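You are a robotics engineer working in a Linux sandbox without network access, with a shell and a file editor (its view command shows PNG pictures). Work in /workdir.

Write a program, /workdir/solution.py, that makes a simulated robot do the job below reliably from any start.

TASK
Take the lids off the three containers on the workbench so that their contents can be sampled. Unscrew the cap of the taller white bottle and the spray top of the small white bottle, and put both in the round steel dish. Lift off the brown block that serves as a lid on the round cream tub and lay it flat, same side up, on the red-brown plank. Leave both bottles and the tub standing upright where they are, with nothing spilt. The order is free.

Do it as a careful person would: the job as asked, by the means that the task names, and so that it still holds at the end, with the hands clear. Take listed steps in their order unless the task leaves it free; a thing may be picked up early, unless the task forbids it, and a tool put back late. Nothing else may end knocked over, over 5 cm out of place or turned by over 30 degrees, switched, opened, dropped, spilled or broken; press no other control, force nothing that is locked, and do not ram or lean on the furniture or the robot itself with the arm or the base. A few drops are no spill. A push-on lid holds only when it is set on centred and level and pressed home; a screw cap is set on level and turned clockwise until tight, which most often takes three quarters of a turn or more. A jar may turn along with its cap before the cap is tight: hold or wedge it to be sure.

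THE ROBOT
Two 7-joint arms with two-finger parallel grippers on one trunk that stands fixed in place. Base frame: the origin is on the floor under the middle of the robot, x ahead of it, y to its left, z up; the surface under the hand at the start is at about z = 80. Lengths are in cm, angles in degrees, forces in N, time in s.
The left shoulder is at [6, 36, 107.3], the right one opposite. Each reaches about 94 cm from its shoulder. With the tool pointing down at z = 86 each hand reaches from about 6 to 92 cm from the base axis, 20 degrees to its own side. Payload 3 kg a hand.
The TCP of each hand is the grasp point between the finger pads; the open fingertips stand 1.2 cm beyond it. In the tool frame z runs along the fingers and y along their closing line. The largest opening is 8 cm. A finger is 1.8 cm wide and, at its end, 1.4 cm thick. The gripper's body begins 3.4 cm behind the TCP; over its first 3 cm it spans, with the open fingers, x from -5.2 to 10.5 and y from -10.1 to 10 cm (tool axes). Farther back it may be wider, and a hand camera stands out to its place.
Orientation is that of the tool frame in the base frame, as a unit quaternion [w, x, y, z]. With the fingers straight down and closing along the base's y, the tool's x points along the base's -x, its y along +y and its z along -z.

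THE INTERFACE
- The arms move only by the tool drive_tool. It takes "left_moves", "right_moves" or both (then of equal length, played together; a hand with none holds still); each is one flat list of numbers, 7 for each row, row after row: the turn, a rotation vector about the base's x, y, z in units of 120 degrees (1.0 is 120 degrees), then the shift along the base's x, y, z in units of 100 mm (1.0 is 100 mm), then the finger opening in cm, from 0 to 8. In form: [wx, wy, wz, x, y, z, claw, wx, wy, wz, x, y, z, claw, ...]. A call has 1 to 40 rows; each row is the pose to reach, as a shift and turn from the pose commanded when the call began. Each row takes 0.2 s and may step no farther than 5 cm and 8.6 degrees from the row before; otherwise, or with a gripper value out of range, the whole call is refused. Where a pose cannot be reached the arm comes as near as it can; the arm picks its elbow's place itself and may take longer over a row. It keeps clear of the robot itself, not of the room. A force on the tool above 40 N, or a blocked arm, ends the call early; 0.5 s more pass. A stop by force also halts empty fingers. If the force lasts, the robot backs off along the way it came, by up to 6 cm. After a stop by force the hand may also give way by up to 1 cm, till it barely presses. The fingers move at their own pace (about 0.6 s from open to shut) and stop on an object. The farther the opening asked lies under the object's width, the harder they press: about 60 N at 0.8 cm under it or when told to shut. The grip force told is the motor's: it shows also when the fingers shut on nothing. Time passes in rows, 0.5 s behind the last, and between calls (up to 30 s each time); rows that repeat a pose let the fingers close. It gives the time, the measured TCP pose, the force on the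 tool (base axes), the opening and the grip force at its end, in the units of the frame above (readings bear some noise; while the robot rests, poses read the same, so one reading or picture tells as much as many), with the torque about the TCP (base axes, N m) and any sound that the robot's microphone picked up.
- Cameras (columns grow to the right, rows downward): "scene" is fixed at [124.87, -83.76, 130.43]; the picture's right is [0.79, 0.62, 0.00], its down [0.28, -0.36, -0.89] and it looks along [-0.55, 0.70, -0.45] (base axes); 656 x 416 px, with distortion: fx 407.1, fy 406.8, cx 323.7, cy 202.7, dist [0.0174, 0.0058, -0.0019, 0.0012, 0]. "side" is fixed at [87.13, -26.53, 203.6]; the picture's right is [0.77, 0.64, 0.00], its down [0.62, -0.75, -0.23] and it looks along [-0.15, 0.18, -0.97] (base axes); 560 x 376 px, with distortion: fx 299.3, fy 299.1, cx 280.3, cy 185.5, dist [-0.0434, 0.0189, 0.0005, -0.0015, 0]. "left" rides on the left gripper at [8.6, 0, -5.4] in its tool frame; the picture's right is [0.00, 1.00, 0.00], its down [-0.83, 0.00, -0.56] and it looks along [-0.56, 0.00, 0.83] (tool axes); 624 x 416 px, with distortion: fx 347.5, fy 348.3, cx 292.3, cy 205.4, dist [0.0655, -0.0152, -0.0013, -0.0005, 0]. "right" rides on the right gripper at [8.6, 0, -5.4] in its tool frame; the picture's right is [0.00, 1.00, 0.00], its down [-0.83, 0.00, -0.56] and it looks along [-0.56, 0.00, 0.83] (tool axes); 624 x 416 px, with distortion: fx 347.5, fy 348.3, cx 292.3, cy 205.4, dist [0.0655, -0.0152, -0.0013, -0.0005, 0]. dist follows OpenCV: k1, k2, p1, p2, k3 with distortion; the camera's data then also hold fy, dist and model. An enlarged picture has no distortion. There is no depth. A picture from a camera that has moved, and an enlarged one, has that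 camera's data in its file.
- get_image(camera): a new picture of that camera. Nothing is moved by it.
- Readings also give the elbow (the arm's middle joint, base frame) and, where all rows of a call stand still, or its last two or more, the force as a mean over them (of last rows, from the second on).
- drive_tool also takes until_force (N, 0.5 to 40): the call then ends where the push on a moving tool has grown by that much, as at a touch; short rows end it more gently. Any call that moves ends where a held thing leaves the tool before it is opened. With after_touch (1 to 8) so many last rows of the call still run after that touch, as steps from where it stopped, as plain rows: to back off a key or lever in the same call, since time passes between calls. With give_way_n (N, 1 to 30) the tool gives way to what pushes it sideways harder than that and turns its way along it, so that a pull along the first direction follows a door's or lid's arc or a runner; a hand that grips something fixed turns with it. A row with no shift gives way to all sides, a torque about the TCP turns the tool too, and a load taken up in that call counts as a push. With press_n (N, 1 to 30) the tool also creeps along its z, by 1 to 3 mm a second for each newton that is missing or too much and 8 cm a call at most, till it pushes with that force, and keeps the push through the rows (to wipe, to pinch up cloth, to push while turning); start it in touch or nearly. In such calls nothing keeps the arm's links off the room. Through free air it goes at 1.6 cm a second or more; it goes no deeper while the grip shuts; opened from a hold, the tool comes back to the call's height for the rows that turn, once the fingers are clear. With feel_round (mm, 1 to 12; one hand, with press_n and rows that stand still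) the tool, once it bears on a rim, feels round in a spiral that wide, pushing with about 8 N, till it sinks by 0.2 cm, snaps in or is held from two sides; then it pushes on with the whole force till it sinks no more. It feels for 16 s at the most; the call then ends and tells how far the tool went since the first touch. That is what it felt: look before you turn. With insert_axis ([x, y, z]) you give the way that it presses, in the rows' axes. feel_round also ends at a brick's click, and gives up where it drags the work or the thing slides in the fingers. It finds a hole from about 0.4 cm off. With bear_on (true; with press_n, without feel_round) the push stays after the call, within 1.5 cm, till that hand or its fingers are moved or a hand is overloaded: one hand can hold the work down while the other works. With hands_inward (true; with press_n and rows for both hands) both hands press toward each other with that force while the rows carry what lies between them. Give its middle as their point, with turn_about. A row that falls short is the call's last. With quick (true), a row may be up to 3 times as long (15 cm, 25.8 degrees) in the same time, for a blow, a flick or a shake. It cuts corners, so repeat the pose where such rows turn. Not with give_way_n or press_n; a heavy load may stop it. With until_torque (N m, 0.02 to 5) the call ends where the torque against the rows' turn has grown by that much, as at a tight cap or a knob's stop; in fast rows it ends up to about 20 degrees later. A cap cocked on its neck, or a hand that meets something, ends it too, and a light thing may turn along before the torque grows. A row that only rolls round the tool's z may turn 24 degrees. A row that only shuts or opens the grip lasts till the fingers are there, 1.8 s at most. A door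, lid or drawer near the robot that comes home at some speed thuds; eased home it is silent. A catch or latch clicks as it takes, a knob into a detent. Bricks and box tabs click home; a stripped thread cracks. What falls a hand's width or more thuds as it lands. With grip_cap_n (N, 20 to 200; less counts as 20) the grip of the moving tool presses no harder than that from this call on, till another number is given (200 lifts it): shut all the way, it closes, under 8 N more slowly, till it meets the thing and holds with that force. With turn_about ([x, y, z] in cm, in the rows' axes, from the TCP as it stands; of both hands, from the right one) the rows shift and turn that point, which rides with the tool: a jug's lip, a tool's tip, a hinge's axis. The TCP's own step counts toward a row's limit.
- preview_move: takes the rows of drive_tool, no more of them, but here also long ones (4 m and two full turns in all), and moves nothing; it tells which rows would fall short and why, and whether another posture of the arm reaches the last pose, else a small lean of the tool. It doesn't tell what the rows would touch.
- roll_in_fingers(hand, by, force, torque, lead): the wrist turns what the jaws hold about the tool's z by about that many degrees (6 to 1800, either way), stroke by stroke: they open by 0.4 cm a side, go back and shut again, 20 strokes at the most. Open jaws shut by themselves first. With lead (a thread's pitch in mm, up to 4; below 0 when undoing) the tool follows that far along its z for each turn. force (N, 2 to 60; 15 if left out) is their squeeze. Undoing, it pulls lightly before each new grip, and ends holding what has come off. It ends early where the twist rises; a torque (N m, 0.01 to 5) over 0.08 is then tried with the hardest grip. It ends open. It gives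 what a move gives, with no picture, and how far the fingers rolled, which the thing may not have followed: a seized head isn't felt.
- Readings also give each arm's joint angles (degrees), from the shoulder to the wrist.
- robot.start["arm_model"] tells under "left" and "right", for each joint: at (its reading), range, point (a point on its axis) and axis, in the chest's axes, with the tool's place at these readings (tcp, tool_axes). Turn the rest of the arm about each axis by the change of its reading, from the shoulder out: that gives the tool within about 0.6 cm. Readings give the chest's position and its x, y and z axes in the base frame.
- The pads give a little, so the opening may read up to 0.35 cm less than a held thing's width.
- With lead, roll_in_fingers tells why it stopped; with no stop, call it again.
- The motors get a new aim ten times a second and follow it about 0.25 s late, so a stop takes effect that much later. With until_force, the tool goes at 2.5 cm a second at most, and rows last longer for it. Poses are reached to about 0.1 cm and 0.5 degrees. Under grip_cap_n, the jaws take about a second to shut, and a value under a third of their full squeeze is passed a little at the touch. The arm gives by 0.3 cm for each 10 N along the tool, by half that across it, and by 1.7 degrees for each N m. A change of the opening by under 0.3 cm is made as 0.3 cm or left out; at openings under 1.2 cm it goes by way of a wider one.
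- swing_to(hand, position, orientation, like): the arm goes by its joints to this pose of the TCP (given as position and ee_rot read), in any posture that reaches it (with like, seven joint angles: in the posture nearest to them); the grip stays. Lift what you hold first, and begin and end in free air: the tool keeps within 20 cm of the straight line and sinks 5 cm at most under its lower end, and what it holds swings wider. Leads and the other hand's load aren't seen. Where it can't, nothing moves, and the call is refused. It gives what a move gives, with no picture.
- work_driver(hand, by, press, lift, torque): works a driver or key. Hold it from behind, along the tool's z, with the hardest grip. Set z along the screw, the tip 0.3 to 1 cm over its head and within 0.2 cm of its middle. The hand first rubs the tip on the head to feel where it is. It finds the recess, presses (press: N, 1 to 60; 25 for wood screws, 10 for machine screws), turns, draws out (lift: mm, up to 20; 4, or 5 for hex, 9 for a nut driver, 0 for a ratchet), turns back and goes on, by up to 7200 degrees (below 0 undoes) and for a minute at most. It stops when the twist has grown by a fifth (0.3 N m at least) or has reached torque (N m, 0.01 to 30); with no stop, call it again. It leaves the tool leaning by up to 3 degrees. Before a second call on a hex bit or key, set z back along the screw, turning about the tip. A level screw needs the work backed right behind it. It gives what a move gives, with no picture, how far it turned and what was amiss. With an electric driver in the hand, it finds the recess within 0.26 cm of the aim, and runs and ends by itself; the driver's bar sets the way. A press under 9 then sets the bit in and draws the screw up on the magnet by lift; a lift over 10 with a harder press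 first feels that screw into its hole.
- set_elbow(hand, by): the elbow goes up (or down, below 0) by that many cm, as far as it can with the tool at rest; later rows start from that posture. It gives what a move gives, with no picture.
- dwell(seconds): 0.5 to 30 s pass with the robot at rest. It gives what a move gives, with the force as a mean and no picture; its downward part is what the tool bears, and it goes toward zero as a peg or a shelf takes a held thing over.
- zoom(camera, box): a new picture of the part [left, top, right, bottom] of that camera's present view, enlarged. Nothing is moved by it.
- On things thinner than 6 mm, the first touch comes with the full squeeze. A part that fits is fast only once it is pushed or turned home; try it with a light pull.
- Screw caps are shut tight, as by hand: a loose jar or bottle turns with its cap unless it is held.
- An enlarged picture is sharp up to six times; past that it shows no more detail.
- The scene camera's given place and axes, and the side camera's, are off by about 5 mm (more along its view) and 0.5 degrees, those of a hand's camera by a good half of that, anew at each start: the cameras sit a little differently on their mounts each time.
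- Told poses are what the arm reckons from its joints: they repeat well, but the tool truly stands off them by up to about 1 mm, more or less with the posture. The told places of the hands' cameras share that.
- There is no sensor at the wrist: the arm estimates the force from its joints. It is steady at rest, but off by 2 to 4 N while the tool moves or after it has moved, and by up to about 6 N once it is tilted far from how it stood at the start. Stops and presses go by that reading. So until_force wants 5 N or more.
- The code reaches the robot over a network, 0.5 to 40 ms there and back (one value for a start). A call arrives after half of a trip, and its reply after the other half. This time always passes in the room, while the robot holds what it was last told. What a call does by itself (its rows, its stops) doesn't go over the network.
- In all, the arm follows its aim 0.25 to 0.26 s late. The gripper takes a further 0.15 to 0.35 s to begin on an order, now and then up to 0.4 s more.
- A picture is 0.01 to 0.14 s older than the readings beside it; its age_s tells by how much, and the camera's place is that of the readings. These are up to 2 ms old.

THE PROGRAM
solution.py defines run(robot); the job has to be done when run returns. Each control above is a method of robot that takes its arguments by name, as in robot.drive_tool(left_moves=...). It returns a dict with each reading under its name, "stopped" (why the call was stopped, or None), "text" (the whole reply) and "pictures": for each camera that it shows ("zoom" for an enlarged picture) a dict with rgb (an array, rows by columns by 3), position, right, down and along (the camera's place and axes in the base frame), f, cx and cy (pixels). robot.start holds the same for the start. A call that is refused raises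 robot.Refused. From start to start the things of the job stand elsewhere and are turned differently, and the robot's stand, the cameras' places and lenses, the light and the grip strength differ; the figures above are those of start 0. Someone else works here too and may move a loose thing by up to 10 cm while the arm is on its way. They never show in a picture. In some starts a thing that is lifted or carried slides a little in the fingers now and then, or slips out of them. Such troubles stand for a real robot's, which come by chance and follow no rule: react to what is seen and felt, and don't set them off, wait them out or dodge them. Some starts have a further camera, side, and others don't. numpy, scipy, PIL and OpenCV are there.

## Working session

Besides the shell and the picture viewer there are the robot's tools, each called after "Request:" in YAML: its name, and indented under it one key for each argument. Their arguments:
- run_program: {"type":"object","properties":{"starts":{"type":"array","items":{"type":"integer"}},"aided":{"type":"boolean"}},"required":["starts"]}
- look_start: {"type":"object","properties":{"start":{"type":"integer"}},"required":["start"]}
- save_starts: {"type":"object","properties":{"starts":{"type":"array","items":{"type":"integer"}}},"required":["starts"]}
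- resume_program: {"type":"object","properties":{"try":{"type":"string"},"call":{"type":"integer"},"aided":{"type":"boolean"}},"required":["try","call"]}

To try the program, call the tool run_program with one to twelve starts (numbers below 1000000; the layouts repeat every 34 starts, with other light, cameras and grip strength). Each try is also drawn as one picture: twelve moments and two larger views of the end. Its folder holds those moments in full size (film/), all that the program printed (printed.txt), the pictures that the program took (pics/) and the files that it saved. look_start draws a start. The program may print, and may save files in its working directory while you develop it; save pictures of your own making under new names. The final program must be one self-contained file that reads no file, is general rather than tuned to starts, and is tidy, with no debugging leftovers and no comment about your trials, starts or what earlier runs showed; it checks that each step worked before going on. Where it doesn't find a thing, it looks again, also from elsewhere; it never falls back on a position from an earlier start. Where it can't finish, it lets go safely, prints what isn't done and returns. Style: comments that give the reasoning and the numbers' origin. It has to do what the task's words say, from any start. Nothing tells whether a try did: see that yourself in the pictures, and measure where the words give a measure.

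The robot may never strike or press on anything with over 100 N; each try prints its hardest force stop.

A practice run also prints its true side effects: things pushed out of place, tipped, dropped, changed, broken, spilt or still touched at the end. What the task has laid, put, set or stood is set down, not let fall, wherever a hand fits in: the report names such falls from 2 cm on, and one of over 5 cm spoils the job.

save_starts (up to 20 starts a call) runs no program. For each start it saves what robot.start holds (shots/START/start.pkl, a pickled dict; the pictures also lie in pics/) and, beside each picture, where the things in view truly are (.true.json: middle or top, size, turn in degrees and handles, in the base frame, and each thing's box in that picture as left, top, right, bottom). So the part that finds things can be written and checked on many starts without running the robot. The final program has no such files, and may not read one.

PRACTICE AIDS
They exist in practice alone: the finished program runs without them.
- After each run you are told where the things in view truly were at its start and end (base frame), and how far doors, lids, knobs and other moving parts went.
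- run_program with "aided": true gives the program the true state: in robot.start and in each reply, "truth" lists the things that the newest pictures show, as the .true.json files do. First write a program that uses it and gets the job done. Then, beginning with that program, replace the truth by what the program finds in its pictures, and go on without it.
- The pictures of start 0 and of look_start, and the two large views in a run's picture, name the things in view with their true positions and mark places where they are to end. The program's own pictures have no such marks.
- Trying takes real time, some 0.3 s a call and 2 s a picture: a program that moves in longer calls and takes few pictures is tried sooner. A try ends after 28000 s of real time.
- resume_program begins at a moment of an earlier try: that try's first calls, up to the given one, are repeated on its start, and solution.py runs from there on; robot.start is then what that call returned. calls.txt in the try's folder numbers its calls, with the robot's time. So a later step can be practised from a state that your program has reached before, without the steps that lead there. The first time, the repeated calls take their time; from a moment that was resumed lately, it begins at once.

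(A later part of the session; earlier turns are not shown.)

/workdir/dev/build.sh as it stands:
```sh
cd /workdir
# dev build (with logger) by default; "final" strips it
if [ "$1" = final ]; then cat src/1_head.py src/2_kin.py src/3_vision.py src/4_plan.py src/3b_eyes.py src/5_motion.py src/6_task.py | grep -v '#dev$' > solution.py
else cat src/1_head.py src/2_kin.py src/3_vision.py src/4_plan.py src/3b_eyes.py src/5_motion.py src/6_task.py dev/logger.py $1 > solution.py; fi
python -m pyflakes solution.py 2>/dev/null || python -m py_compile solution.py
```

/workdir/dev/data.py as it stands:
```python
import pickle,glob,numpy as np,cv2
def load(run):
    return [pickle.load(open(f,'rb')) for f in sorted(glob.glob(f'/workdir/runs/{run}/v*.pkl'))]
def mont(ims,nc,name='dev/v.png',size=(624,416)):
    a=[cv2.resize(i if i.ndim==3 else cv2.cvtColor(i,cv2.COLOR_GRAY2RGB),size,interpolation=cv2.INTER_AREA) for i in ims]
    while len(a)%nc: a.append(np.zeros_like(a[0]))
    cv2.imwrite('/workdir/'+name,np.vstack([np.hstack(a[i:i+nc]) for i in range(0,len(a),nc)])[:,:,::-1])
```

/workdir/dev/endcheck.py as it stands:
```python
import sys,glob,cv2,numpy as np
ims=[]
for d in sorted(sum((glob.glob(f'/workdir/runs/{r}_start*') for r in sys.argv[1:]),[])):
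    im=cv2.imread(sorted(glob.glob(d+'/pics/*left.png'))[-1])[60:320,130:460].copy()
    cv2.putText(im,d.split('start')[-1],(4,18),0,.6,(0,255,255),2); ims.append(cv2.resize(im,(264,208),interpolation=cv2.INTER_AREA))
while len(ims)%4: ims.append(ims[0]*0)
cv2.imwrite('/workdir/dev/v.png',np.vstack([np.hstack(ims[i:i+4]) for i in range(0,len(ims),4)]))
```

Request:
run_program:
  starts: [1033,1035,1036,1037,1038,1039,1040,1041,1042,1043]

```text
start 1033: the program ran to its end; ended at 363 s after 271 calls; force stops 1, the hardest at 40 N; side effects: none; picture: runs/038_start1033/film.png
truly, at the start (base frame, cm): refill bottle middle [76.8, 13.2, 87.4], turned -84.0 degrees; steel parts dish middle [59.8, 32.0, 81.9], turned -1.0 degrees; small spray bottle middle [69.1, 7.5, 85.1], turned 12.0 degrees; sanding block middle [73.0, -10.0, 90.0], turned 90.0 degrees; hardwood plank middle [89.2, -24.0, 80.9], turned 3.0 degrees; spray button middle [69.1, 7.5, 91.5], slid to -0.0 (shut 0.0, open 0.4); sprayer collar middle [69.1, 7.5, 89.8], turned 12.0 degrees; bottle cap middle [76.8, 13.2, 94.3], turned -84.0 degrees; screw tub middle [73.0, -10.0, 84.3], turned 90.0 degrees
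truly, at the end (base frame, cm): refill bottle middle [76.8, 13.3, 87.4], turned -83.0 degrees; steel parts dish middle [59.8, 32.0, 81.9], turned -1.0 degrees; small spray bottle middle [69.2, 7.5, 85.1], turned 13.0 degrees; sanding block middle [89.1, -24.0, 83.3], turned 3.0 degrees; hardwood plank middle [89.2, -24.0, 80.9], turned 3.0 degrees; spray button middle [59.6, 31.2, 82.8], slid to -0.0 (shut 0.0, open 0.4); bottle cap middle [59.8, 33.8, 81.2], turned -141.0 degrees; sprayer collar middle [59.6, 31.2, 81.1], turned -34.0 degrees
truly, parts that move: spray button slides from 0 (shut) to 4 (open) mm: -0 at the start, -0 to -0 on the way, -0 at the end

start 1035: the program ran to its end; ended at 293 s after 206 calls; force stops 0; side effects: none; picture: runs/038_start1035/film.png
truly, at the start (base frame, cm): refill bottle middle [59.9, 6.5, 87.4], turned -76.0 degrees; steel parts dish middle [65.7, 39.6, 81.9], turned -170.0 degrees; small spray bottle middle [66.1, 19.7, 85.1], turned -66.0 degrees; sanding block middle [78.0, -5.0, 90.0], turned 90.0 degrees; hardwood plank middle [77.8, -36.7, 80.9], turned -71.0 degrees; spray button middle [66.1, 19.7, 91.5], slid to -0.0 (shut 0.0, open 0.4); sprayer collar middle [66.1, 19.7, 89.8], turned -66.0 degrees; bottle cap middle [59.9, 6.5, 94.3], turned -76.0 degrees; screw tub middle [78.0, -5.0, 84.3], turned 90.0 degrees
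truly, at the end (base frame, cm): refill bottle middle [59.8, 6.5, 87.4], turned -76.0 degrees; steel parts dish middle [65.7, 39.6, 81.9], turned -170.0 degrees; small spray bottle middle [66.1, 19.9, 85.1], turned -63.0 degrees; sanding block middle [77.8, -36.8, 83.3], turned 109.0 degrees; hardwood plank middle [77.8, -36.7, 80.9], turned -71.0 degrees; spray button middle [65.1, 42.2, 82.8], slid to -0.0 (shut 0.0, open 0.4); sprayer collar middle [65.1, 42.2, 81.1], turned -10.0 degrees; bottle cap middle [66.5, 38.4, 81.2], turned -78.0 degrees
truly, parts that move: spray button slides from 0 (shut) to 4 (open) mm: -0 at the start, -0 to -0 on the way, -0 at the end

start 1036: the program ran to its end; ended at 327 s after 233 calls; force stops 0; side effects: none; picture: runs/038_start1036/film.png
truly, at the start (base frame, cm): refill bottle middle [63.1, 7.2, 87.4], turned 54.0 degrees; steel parts dish middle [76.0, 52.2, 81.9], turned -5.0 degrees; small spray bottle middle [77.2, 15.6, 85.1], turned 8.0 degrees; sanding block middle [78.0, -5.0, 90.0], turned 90.0 degrees; hardwood plank middle [71.1, -34.5, 80.9], turned -153.0 degrees; bottle cap middle [63.1, 7.2, 94.3], turned 54.0 degrees; spray button middle [77.2, 15.6, 91.5], slid to -0.0 (shut 0.0, open 0.4); sprayer collar middle [77.2, 15.6, 89.8], turned 8.0 degrees
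truly, at the end (base frame, cm): refill bottle middle [63.1, 7.2, 87.4], turned 54.0 degrees; steel parts dish middle [76.0, 52.2, 81.9], turned -5.0 degrees; small spray bottle middle [77.1, 15.6, 85.1], turned 8.0 degrees; sanding block middle [71.2, -34.5, 83.3], turned 27.0 degrees; hardwood plank middle [71.1, -34.5, 80.9], turned -153.0 degrees
truly, parts that move: spray button slides from 0 (shut) to 4 (open) mm: -0 at the start, -0 to -0 on the way, -0 at the end; blower trigger slides from 0 (shut) to 7 (open) mm: -0 at the start, -0 to -0 on the way, -0 at the end; battery release button slides from 0 (shut) to 4 (open) mm: -0 at the start, -0 to -0 on the way, -0 at the end

start 1037: the program ran to its end; ended at 286 s after 212 calls; force stops 0; side effects: none; picture: runs/038_start1037/film.png
truly, at the start (base frame, cm): refill bottle middle [65.2, 21.1, 87.4], turned 112.0 degrees; steel parts dish middle [71.4, 33.9, 81.9], turned -89.0 degrees; small spray bottle middle [55.7, 26.3, 85.1], turned -27.0 degrees; sanding block middle [68.0, -5.0, 90.0], turned 90.0 degrees; hardwood plank middle [76.0, -30.8, 80.9], turned 4.0 degrees; spray button middle [55.7, 26.3, 91.5], slid to -0.0 (shut 0.0, open 0.4); sprayer collar middle [55.7, 26.3, 89.8], turned -27.0 degrees; screw tub middle [68.0, -5.0, 84.3], turned 90.0 degrees; bottle cap middle [65.2, 21.1, 94.3], turned 112.0 degrees
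truly, at the end (base frame, cm): refill bottle middle [65.3, 21.1, 87.4], turned 114.0 degrees; steel parts dish middle [71.4, 33.9, 81.9], turned -89.0 degrees; small spray bottle middle [55.7, 26.3, 85.1], turned -27.0 degrees; sanding block middle [76.2, -30.7, 83.3], turned 4.0 degrees; hardwood plank middle [76.0, -30.8, 80.9], turned 4.0 degrees
truly, parts that move: spray button slides from 0 (shut) to 4 (open) mm: -0 at the start, -0 to -0 on the way, -0 at the end

start 1038: the program ran to its end; ended at 298 s after 209 calls; force stops 0; side effects: none; picture: runs/038_start1038/film.png
truly, at the start (base frame, cm): refill bottle middle [66.1, 23.9, 87.4], turned 117.0 degrees; steel parts dish middle [61.9, 64.0, 81.9], turned 93.0 degrees; small spray bottle middle [49.7, 23.5, 85.1], turned -78.0 degrees; sanding block middle [68.0, 0.0, 90.0], turned 90.0 degrees; hardwood plank middle [65.2, -33.9, 80.9], turned 58.0 degrees; bottle cap middle [66.1, 23.9, 94.3], turned 117.0 degrees; spray button middle [49.7, 23.5, 91.5], slid to -0.0 (shut 0.0, open 0.4); sprayer collar middle [49.7, 23.5, 89.8], turned -78.0 degrees; screw tub middle [68.0, 0.0, 84.3], turned 90.0 degrees
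truly, at the end (base frame, cm): refill bottle middle [66.1, 23.8, 87.4], turned 117.0 degrees; steel parts dish middle [61.9, 64.0, 81.9], turned 93.0 degrees; small spray bottle middle [49.7, 23.4, 85.1], turned -79.0 degrees; sanding block middle [65.3, -34.0, 83.3], turned 58.0 degrees; hardwood plank middle [65.2, -33.9, 80.9], turned 58.0 degrees
truly, parts that move: spray button slides from 0 (shut) to 4 (open) mm: -0 at the start, -0 to -0 on the way, -0 at the end; blower trigger slides from 0 (shut) to 7 (open) mm: -0 at the start, -0 to -0 on the way, -0 at the end

start 1039: the program ran to its end; ended at 337 s after 238 calls; force stops 0; side effects: none; picture: runs/038_start1039/film.png
truly, at the start (base frame, cm): refill bottle middle [65.9, 17.6, 87.4], turned -9.0 degrees; steel parts dish middle [59.4, 60.7, 81.9], turned 111.0 degrees; small spray bottle middle [68.8, 29.6, 85.1], turned -76.0 degrees; sanding block middle [73.0, 0.0, 90.0], turned 90.0 degrees; hardwood plank middle [79.3, -21.9, 80.9], turned -4.0 degrees; bottle cap middle [65.9, 17.6, 94.3], turned -9.0 degrees; spray button middle [68.8, 29.6, 91.5], slid to -0.0 (shut 0.0, open 0.4); sprayer collar middle [68.8, 29.6, 89.8], turned -76.0 degrees; screw tub middle [73.0, 0.0, 84.3], turned 90.0 degrees
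truly, at the end (base frame, cm): refill bottle middle [65.8, 17.6, 87.4], turned -10.0 degrees; steel parts dish middle [59.4, 60.7, 81.9], turned 111.0 degrees; small spray bottle middle [68.8, 29.6, 85.1], turned -69.0 degrees; sanding block middle [79.4, -21.8, 83.3], turned 176.0 degrees; hardwood plank middle [79.3, -21.9, 80.9], turned -4.0 degrees; spray button middle [59.0, 59.9, 82.8], slid to -0.0 (shut 0.0, open 0.4)
truly, parts that move: spray button slides from 0 (shut) to 4 (open) mm: -0 at the start, -0 to -0 on the way, -0 at the end; blower trigger slides from 0 (shut) to 7 (open) mm: -0 at the start, -0 to -0 on the way, -0 at the end

start 1040: the program ran to its end; ended at 364 s after 262 calls; force stops 0; side effects: none; picture: runs/038_start1040/film.png
truly, at the start (base frame, cm): refill bottle middle [55.4, 14.0, 87.4], turned -77.0 degrees; steel parts dish middle [61.1, 57.6, 81.9], turned 41.0 degrees; small spray bottle middle [65.7, 10.5, 85.1], turned 119.0 degrees; sanding block middle [68.0, -5.0, 90.0], turned 90.0 degrees; hardwood plank middle [59.2, -30.7, 80.9], turned -137.0 degrees; bottle cap middle [55.4, 14.0, 94.3], turned -77.0 degrees; spray button middle [65.7, 10.5, 91.5], slid to -0.0 (shut 0.0, open 0.4); sprayer collar middle [65.7, 10.5, 89.8], turned 119.0 degrees; screw tub middle [68.0, -5.0, 84.3], turned 90.0 degrees
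truly, at the end (base frame, cm): refill bottle middle [55.4, 14.0, 87.4], turned -77.0 degrees; steel parts dish middle [61.1, 57.6, 81.9], turned 41.0 degrees; small spray bottle middle [65.7, 10.4, 85.1], turned 122.0 degrees; sanding block middle [59.1, -30.7, 83.3], turned 43.0 degrees; hardwood plank middle [59.2, -30.7, 80.9], turned -137.0 degrees; spray button middle [59.9, 57.4, 82.8], slid to -0.0 (shut 0.0, open 0.4); sprayer collar middle [59.9, 57.4, 81.1], turned 77.0 degrees
truly, parts that move: spray button slides from 0 (shut) to 4 (open) mm: -0 at the start, -0 to -0 on the way, -0 at the end; battery release button slides from 0 (shut) to 4 (open) mm: -0 at the start, -0 to -0 on the way, -0 at the end
the left hand did not arrive: stopped in row 24 (left hand): the held thing left the tool; the commanded pose is now the measured one; looking again

start 1041: the program ran to its end; ended at 276 s after 194 calls; force stops 0; side effects: none; picture: runs/038_start1041/film.png
truly, at the start (base frame, cm): refill bottle middle [49.1, 17.6, 87.4], turned 29.0 degrees; steel parts dish middle [66.8, 47.7, 81.9], turned -120.0 degrees; small spray bottle middle [71.7, 20.8, 85.1], turned -11.0 degrees; sanding block middle [68.0, -10.0, 90.0], turned 90.0 degrees; hardwood plank middle [63.9, -47.2, 80.9], turned 175.0 degrees; bottle cap middle [49.1, 17.6, 94.3], turned 29.0 degrees; spray button middle [71.7, 20.8, 91.5], slid to -0.0 (shut 0.0, open 0.4); sprayer collar middle [71.7, 20.8, 89.8], turned -11.0 degrees; screw tub middle [68.0, -10.0, 84.3], turned 90.0 degrees
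truly, at the end (base frame, cm): refill bottle middle [48.7, 17.6, 87.4], turned 43.0 degrees; steel parts dish middle [66.8, 47.7, 81.9], turned -120.0 degrees; small spray bottle middle [71.7, 20.8, 85.1], turned -11.0 degrees; sanding block middle [63.9, -47.2, 83.3], turned 175.0 degrees; hardwood plank middle [63.9, -47.2, 80.9], turned 175.0 degrees; spray button middle [66.1, 50.5, 82.8], slid to -0.0 (shut 0.0, open 0.4); bottle cap middle [67.1, 46.4, 81.2], turned -89.0 degrees
truly, parts that move: spray button slides from 0 (shut) to 4 (open) mm: -0 at the start, -0 to -0 on the way, -0 at the end; blower trigger slides from 0 (shut) to 7 (open) mm: -0 at the start, -0 to -0 on the way, -0 at the end

start 1042: the program ran to its end; ended at 314 s after 232 calls; force stops 0; side effects: none; picture: runs/038_start1042/film.png
truly, at the start (base frame, cm): refill bottle middle [72.3, 10.9, 87.4], turned -88.0 degrees; steel parts dish middle [65.5, 35.1, 81.9], turned 56.0 degrees; small spray bottle middle [58.3, 18.1, 85.1], turned 99.0 degrees; sanding block middle [73.0, -10.0, 90.0], turned 90.0 degrees; hardwood plank middle [87.8, -32.1, 80.9], turned 143.0 degrees; spray button middle [58.3, 18.1, 91.5], slid to -0.0 (shut 0.0, open 0.4); sprayer collar middle [58.3, 18.1, 89.8], turned 100.0 degrees; bottle cap middle [72.3, 10.9, 94.3], turned -88.0 degrees; screw tub middle [73.0, -10.0, 84.3], turned 90.0 degrees
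truly, at the end (base frame, cm): refill bottle middle [72.2, 10.9, 87.4], turned -88.0 degrees; steel parts dish middle [65.5, 35.1, 81.9], turned 56.0 degrees; small spray bottle middle [58.2, 18.0, 85.1], turned 99.0 degrees; sanding block middle [87.8, -32.1, 83.3], turned 143.0 degrees; hardwood plank middle [87.8, -32.1, 80.9], turned 143.0 degrees; spray button middle [65.1, 37.8, 82.8], slid to -0.0 (shut 0.0, open 0.4); sprayer collar middle [65.1, 37.8, 81.1], turned 158.0 degrees; bottle cap middle [65.9, 33.4, 81.2], turned -176.0 degrees
truly, parts that move: spray button slides from 0 (shut) to 4 (open) mm: -0 at the start, -0 to -0 on the way, -0 at the end

start 1043: the program ran to its end; ended at 320 s after 232 calls; force stops 0; side effects: none; picture: runs/038_start1043/film.png
truly, at the start (base frame, cm): refill bottle middle [64.7, -0.6, 87.4], turned -112.0 degrees; steel parts dish middle [69.0, 41.8, 81.9], turned 178.0 degrees; small spray bottle middle [77.4, 16.7, 85.1], turned -56.0 degrees; sanding block middle [73.0, -10.0, 90.0], turned 90.0 degrees; hardwood plank middle [82.1, -20.1, 80.9], turned -1.0 degrees; spray button middle [77.4, 16.7, 91.5], slid to -0.0 (shut 0.0, open 0.4); bottle cap middle [64.7, -0.6, 94.3], turned -112.0 degrees; sprayer collar middle [77.4, 16.7, 89.8], turned -56.0 degrees; screw tub middle [73.0, -10.0, 84.3], turned 90.0 degrees
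truly, at the end (base frame, cm): refill bottle middle [64.7, -0.6, 87.4], turned -112.0 degrees; steel parts dish middle [69.0, 41.8, 81.9], turned 178.0 degrees; small spray bottle middle [77.5, 16.8, 85.1], turned -51.0 degrees; sanding block middle [82.2, -20.1, 83.3], turned 179.0 degrees; hardwood plank middle [82.1, -20.1, 80.9], turned -1.0 degrees; spray button middle [68.1, 41.5, 82.8], slid to -0.0 (shut 0.0, open 0.4); sprayer collar middle [68.1, 41.5, 81.1], turned -57.0 degrees
truly, parts that move: spray button slides from 0 (shut) to 4 (open) mm: -0 at the start, -0 to -0 on the way, -0 at the end
```

```bash
cd /workdir; python dev/endcheck.py 037 038
```

```text
(no output)
```

View /workdir/dev/v.png

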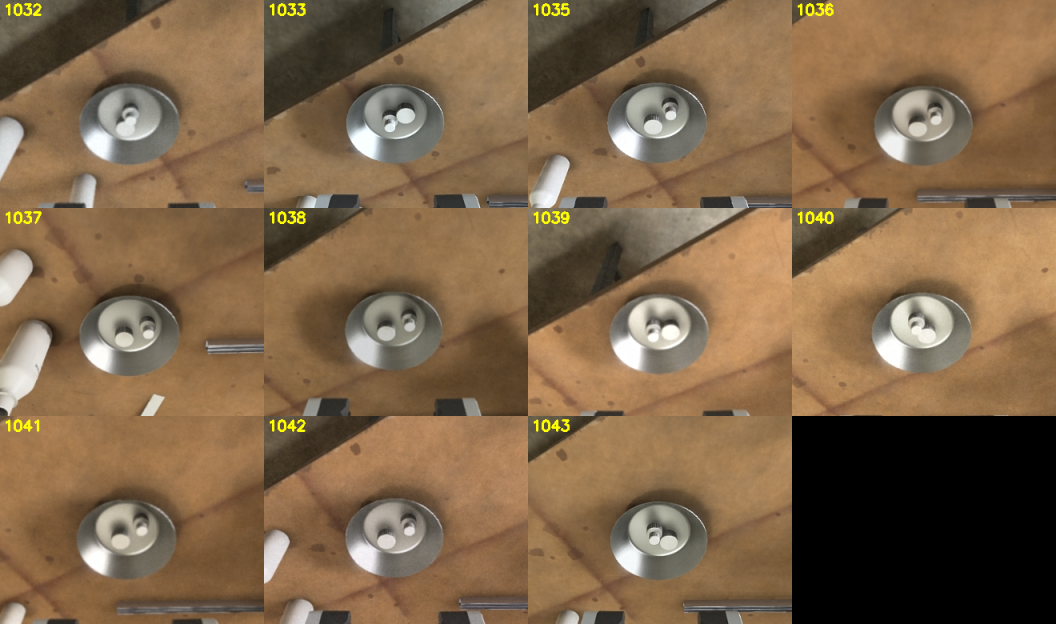

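```bash
cd /workdir; sh dev/build.sh
```

```text
(no output)
```

Request:
run_program:
  starts: [1033]
  aided: true

```text
start 1033: the program ran to its end; ended at 359 s after 271 calls; force stops 0; side effects: none; picture: runs/039_start1033/film.png
truly, at the start (base frame, cm): refill bottle middle [76.8, 13.2, 87.4], turned -84.0 degrees; steel parts dish middle [59.8, 32.0, 81.9], turned -1.0 degrees; small spray bottle middle [69.1, 7.5, 85.1], turned 12.0 degrees; sanding block middle [73.0, -10.0, 90.0], turned 90.0 degrees; hardwood plank middle [89.2, -24.0, 80.9], turned 3.0 degrees; spray button middle [69.1, 7.5, 91.5], slid to -0.0 (shut 0.0, open 0.4); sprayer collar middle [69.1, 7.5, 89.8], turned 12.0 degrees; bottle cap middle [76.8, 13.2, 94.3], turned -84.0 degrees; screw tub middle [73.0, -10.0, 84.3], turned 90.0 degrees
truly, at the end (base frame, cm): refill bottle middle [76.8, 13.2, 87.4], turned -83.0 degrees; steel parts dish middle [59.8, 32.0, 81.9], turned -1.0 degrees; small spray bottle middle [69.2, 7.6, 85.1], turned 12.0 degrees; sanding block middle [89.1, -24.0, 83.3], turned 2.0 degrees; hardwood plank middle [89.2, -24.0, 80.9], turned 3.0 degrees; spray button middle [59.6, 31.2, 82.8], slid to -0.0 (shut 0.0, open 0.4); bottle cap middle [59.8, 33.8, 81.2], turned -142.0 degrees; sprayer collar middle [59.6, 31.2, 81.1], turned -32.0 degrees
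truly, parts that move: spray button slides from 0 (shut) to 4 (open) mm: -0 at the start, -0 to -0 on the way, -0 at the end
```

```bash
cd /workdir; cp dev/final_b.py solution.py; d=$(ls -d runs/*_start1033 | tail -1); grep "STEP\|JUMP\|STOP" $d/log.txt | cut -c1-200 | tr -s ' '
```

```text
STEP the bench has not been looked over call 0 t 0.0
STEP the block is not on the plank call 24 t 22.5
STEP the tall bottle is still shut call 50 t 62.5
STEP the tall bottle is not back in its place call 122 t 168.0
STEP the spray bottle is still shut call 144 t 195.8
STEP the spray bottle is not back in its place call 227 t 313.0
STEP inspect call 249 t 338.7
```

```bash
cd /workdir; python - <<'E'
def L(f): return [float(l.split()[1]) for l in open(f) if l.split()[0].isdigit()]
a,b=L('runs/038_start1033/calls.txt'),L('runs/039_start1033/calls.txt')
print([(i+1,round(a[i]-a[i-1],1),round(b[i]-b[i-1],1)) for i in range(1,271) if abs(a[i]-a[i-1]-b[i]+b[i-1])>0.35])
E
grep -v "^ *[0-9]* [0-9.]* s [a-z_]*$" runs/038_start1033/calls.txt | head -3; python - <<'E'
import sys; sys.path.insert(0,'/workdir/dev')
from data import *
print([(round(d['t']),d['tag'].split('/')[-4]) for d in load('039_start1033')[9:]])
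E
```

```text
[(25, 14.3, 12.5), (57, 1.5, 0.8), (60, 2.0, 2.9), (98, 1.4, 0.9), (101, 3.3, 2.9), (104, 1.9, 0.9), (107, 4.1, 3.5), (113, 1.6, 1.2), (123, 3.0, 2.3), (125, 1.5, 0.7), (127, 0.7, 1.5), (129, 1.8, 1.2), (173, 0.7, 1.5), (175, 1.8, 0.9), (191, 1.9, 1.5), (194, 2.5, 3.0), (256, 1.8, 2.4), (257, 0.7, 1.5)]
[(36, 'lay_block'), (38, 'lay_block'), (44, 'lay_block'), (45, 'lay_block'), (54, 'lay_block'), (60, 'work'), (62, 'lay_block'), (68, 'open_bottle'), (71, 'open_bottle'), (78, 'shift_bottle'), (78, 'shift_bottle'), (93, 'open_bottle'), (102, 'hold_bottle'), (103, 'hold_bottle'), (105, 'hold_bottle'), (112, 'unscrew'), (148, 'open_bottle'), (160, 'open_bottle'), (177, 'put_back'), (181, 'shift_bottle'), (182, 'shift_bottle'), (196, 'put_back'), (200, 'open_bottle'), (203, 'open_bottle'), (210, 'shift_bottle'), (212, 'shift_bottle'), (223, 'open_bottle'), (233, 'hold_bottle'), (234, 'hold_bottle'), (236, 'hold_bottle'), (243, 'unscrew'), (293, 'open_bottle'), (305, 'open_bottle'), (322, 'put_back'), (326, 'shift_bottle'), (327, 'shift_bottle'), (339, 'put_back'), (341, 'inspect'), (343, 'inspect'), (347, 'inspect'), (352, 'inspect'), (354, 'inspect'), (356, 'inspect')]
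```

```bash
cd /workdir; python - <<'E'
def L(f): return [l.split() for l in open(f) if l.split()[0].isdigit()]
a=L('runs/038_start1033/calls.txt')
print(' '.join(f"{r[0]}:{float(r[1])-float(p[1]):.1f}{'' if r[3]=='drive_tool' else r[3][:3]}" for p,r in zip(a[78:112],a[79:113])))
E
cat > solution.py <<'E'
def run(robot):
    r=robot.start; print(r['stopped'],r['left_position'],r['left_contact_force'],r['left_wrist_torque'],r['left_finger_gap'],'| R',r['right_position'],r['right_contact_force'])
E
```

```text
80:0.7 81:0.1get 82:0.9 83:0.0get 84:2.2 85:0.0get 86:1.2 87:1.6 88:0.9 89:2.4swi 90:0.8 91:0.0get 92:0.7 93:2.4 94:1.6 95:2.9 96:0.7 97:0.7 98:1.4 99:2.9 100:1.3 101:3.3 102:0.8 103:0.7 104:1.9 105:3.0 106:1.1 107:4.1 108:0.7 109:1.1 110:7.5 111:0.0get 112:7.4 113:1.6
```

Request:
resume_program:
  try: "038_start1033"
  call: 104

```text
start 1033: the program ran to its end; ended at 134 s after 0 calls; force stops 0; side effects: refill bottle was pushed out of place; refill bottle is still touched; picture: runs/040_start1033/film.png
truly, at the start (base frame, cm): refill bottle middle [76.8, 13.2, 87.4], turned -84.0 degrees; steel parts dish middle [59.8, 32.0, 81.9], turned -1.0 degrees; small spray bottle middle [69.1, 7.5, 85.1], turned 12.0 degrees; sanding block middle [73.0, -10.0, 90.0], turned 90.0 degrees; hardwood plank middle [89.2, -24.0, 80.9], turned 3.0 degrees; spray button middle [69.1, 7.5, 91.5], slid to -0.0 (shut 0.0, open 0.4); sprayer collar middle [69.1, 7.5, 89.8], turned 12.0 degrees; bottle cap middle [76.8, 13.2, 94.3], turned -84.0 degrees; screw tub middle [73.0, -10.0, 84.3], turned 90.0 degrees
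truly, at the end (base frame, cm): refill bottle middle [62.9, 13.2, 87.4], turned -83.0 degrees; steel parts dish middle [59.8, 32.0, 81.9], turned -1.0 degrees; small spray bottle middle [69.1, 7.5, 85.1], turned 12.0 degrees; sanding block middle [89.1, -24.0, 83.3], turned 3.0 degrees; hardwood plank middle [89.2, -24.0, 80.9], turned 3.0 degrees; bottle cap middle [62.9, 13.2, 94.6], turned 97.0 degrees; spray button middle [69.1, 7.5, 91.5], slid to -0.0 (shut 0.0, open 0.4); sprayer collar middle [69.1, 7.5, 89.8], turned 12.0 degrees; screw tub middle [73.0, -10.0, 84.3], turned 90.0 degrees; sanding pad middle [107.2, 15.1, 81.7], turned 90.0 degrees; edge band strip middle [107.0, 6.9, 80.6], turned 128.0 degrees
truly, parts that move: spray button slides from 0 (shut) to 4 (open) mm: -0 at the start, -0 to -0 on the way, -0 at the end
None [62.84, 13.06, 94.71] [-1.6, 0.0, -1.0] [-0.03, -0.21, 0.14] 4.03 | R [62.82, 13.11, 85.99] [5.3, -0.7, 0.8]
```

```bash
cd /workdir; cp solution.py dev/probe2.py; cp dev/final_b.py solution.py
```

```text
(no output)
```

```bash
cd /workdir; cp dev/probe2.py solution.py
```

```text
(no output)
```

Request:
resume_program:
  try: "038_start1033"
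  call: 107

```text
start 1033: the program ran to its end; ended at 143 s after 0 calls; force stops 0; side effects: refill bottle was pushed out of place; refill bottle is still touched; refill bottle/cap is still touched; picture: runs/041_start1033/film.png
truly, at the start (base frame, cm): refill bottle middle [76.8, 13.2, 87.4], turned -84.0 degrees; steel parts dish middle [59.8, 32.0, 81.9], turned -1.0 degrees; small spray bottle middle [69.1, 7.5, 85.1], turned 12.0 degrees; sanding block middle [73.0, -10.0, 90.0], turned 90.0 degrees; hardwood plank middle [89.2, -24.0, 80.9], turned 3.0 degrees; spray button middle [69.1, 7.5, 91.5], slid to -0.0 (shut 0.0, open 0.4); sprayer collar middle [69.1, 7.5, 89.8], turned 12.0 degrees; bottle cap middle [76.8, 13.2, 94.3], turned -84.0 degrees; screw tub middle [73.0, -10.0, 84.3], turned 90.0 degrees
truly, at the end (base frame, cm): refill bottle middle [62.9, 13.2, 87.4], turned -83.0 degrees; steel parts dish middle [59.8, 32.0, 81.9], turned -1.0 degrees; small spray bottle middle [69.1, 7.5, 85.1], turned 12.0 degrees; sanding block middle [89.1, -24.0, 83.3], turned 3.0 degrees; hardwood plank middle [89.2, -24.0, 80.9], turned 3.0 degrees; bottle cap middle [63.0, 13.3, 95.1], turned -173.0 degrees; spray button middle [69.1, 7.5, 91.5], slid to -0.0 (shut 0.0, open 0.4); sprayer collar middle [69.1, 7.5, 89.8], turned 12.0 degrees; screw tub middle [73.0, -10.0, 84.3], turned 90.0 degrees; sanding pad middle [107.2, 15.1, 81.7], turned 90.0 degrees; edge band strip middle [107.0, 6.9, 80.6], turned 128.0 degrees
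truly, parts that move: spray button slides from 0 (shut) to 4 (open) mm: -0 at the start, -0 to -0 on the way, -0 at the end
None [62.86, 13.1, 95.2] [-1.4, -0.4, -1.9] [-0.03, -0.12, -0.26] 2.73 | R [62.81, 13.14, 86.01] [6.0, -1.8, 0.9]
```

```bash
cd /workdir; cp dev/final_b.py solution.py; grep "stroke tall\|pull" runs/039_start1033/log.txt | head -6
```

```text
      stroke tall bottle [-0.7  0.3 -1.8] 0.0 2.73
      pull -0.04 [ 1.1  0.1 -9.9] -0.09 2.73
      stroke tall bottle [ 0.9 -1.  -6.4] -0.08 2.73
      pull 0.01 [  3.   -1.4 -13.7] -0.14 2.73
      stroke tall bottle [-1.   0.8 -2.4] 0.14 2.73
      pull 0.57 [-1.2  0.  -2.9] -0.07 2.73
```

```bash
cd /workdir; cp dev/probe2.py solution.py; python - <<'E'
def L(f): return [l.split() for l in open(f) if l.split()[0].isdigit()]
for f in('038','039'):
    a=L(f'runs/{f}_start1033/calls.txt')
    print(' '.join(f"{r[0]}:{float(r[1])-float(p[1]):.1f}{'' if r[3]=='drive_tool' else r[3][:3]}" for p,r in zip(a[184:220],a[185:221])))
E
grep "stroke spray" runs/039_start1033/log.txt
```

```text
186:2.3 187:1.6 188:2.1 189:0.8 190:0.7 191:1.9 192:2.2 193:1.1 194:2.5 195:0.7 196:0.7 197:1.2 198:2.1 199:1.1 200:2.1 201:0.8 202:0.7 203:1.1 204:2.1 205:1.1 206:2.1 207:0.8 208:0.7 209:1.1 210:2.1 211:1.2 212:2.1 213:0.7 214:1.1 215:8.2 216:0.0get 217:7.3 218:1.1 219:1.4 220:1.5 221:0.0get
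186:2.3 187:1.6 188:2.2 189:0.7 190:0.8 191:1.5 192:2.1 193:1.3 194:3.0 195:0.7 196:0.7 197:0.9 198:2.1 199:1.1 200:2.2 201:0.7 202:0.7 203:1.1 204:2.1 205:1.2 206:2.1 207:0.7 208:0.7 209:1.1 210:2.2 211:1.1 212:2.1 213:0.7 214:1.1 215:8.4 216:0.0get 217:7.3 218:1.2 219:1.3 220:1.7 221:0.0get
      stroke spray bottle [0.9 1.  1.2] -0.03 2.29
      stroke spray bottle [-1.1  0.1 -5.5] -0.08 2.29
      stroke spray bottle [ 1.2 -3.3 -5.4] -0.02 2.29
      stroke spray bottle [ 0.7  0.9 -4.7] 0.0 2.29
      stroke spray bottle [-0.2  0.1 -2.3] 0.03 2.29
```

Request:
resume_program:
  try: "038_start1033"
  call: 194

```text
start 1033: the program ran to its end; ended at 264 s after 0 calls; force stops 0; side effects: spray bottle is still touched; spray bottle/cap is still touched; picture: runs/042_start1033/film.png
truly, at the start (base frame, cm): refill bottle middle [76.8, 13.2, 87.4], turned -84.0 degrees; steel parts dish middle [59.8, 32.0, 81.9], turned -1.0 degrees; small spray bottle middle [69.1, 7.5, 85.1], turned 12.0 degrees; sanding block middle [73.0, -10.0, 90.0], turned 90.0 degrees; hardwood plank middle [89.2, -24.0, 80.9], turned 3.0 degrees; spray button middle [69.1, 7.5, 91.5], slid to -0.0 (shut 0.0, open 0.4); sprayer collar middle [69.1, 7.5, 89.8], turned 12.0 degrees; bottle cap middle [76.8, 13.2, 94.3], turned -84.0 degrees; screw tub middle [73.0, -10.0, 84.3], turned 90.0 degrees
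truly, at the end (base frame, cm): refill bottle middle [76.8, 13.3, 87.4], turned -83.0 degrees; steel parts dish middle [59.8, 32.0, 81.9], turned -1.0 degrees; small spray bottle middle [65.1, 7.6, 85.3], turned 14.0 degrees; sanding block middle [89.1, -24.0, 83.3], turned 3.0 degrees; hardwood plank middle [89.2, -24.0, 80.9], turned 3.0 degrees; sprayer collar middle [65.1, 7.6, 90.1], turned 121.0 degrees; spray button middle [65.1, 7.6, 91.8], slid to -0.0 (shut 0.0, open 0.4); screw tub middle [73.0, -10.0, 84.3], turned 90.0 degrees; bottle cap middle [59.8, 33.8, 81.2], turned -142.0 degrees; edge band strip middle [107.0, 6.9, 80.6], turned 128.0 degrees; sanding pad middle [107.2, 15.1, 81.7], turned 90.0 degrees
truly, parts that move: spray button slides from 0 (shut) to 4 (open) mm: -0 at the start, -0 to -0 on the way, -0 at the end
None [65.08, 7.56, 90.38] [0.8, -1.0, -6.4] [0.33, -0.03, -0.06] 2.29 | R [64.99, 7.58, 86.07] [1.8, -2.9, 1.6]
```

```bash
cd /workdir; cp dev/final_b.py solution.py
```

```text
(no output)
```

```bash
cd /workdir && cmp solution.py dev/final_b.py && echo same && wc -l solution.py && cat dev/endcheck.py | head -60
```

```text
same
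1637 solution.py
import sys,glob,cv2,numpy as np
ims=[]
for d in sorted(sum((glob.glob(f'/workdir/runs/{r}_start*') for r in sys.argv[1:]),[])):
    im=cv2.imread(sorted(glob.glob(d+'/pics/*left.png'))[-1])[60:320,130:460].copy()
    cv2.putText(im,d.split('start')[-1],(4,18),0,.6,(0,255,255),2); ims.append(cv2.resize(im,(264,208),interpolation=cv2.INTER_AREA))
while len(ims)%4: ims.append(ims[0]*0)
cv2.imwrite('/workdir/dev/v.png',np.vstack([np.hstack(ims[i:i+4]) for i in range(0,len(ims),4)]))
```

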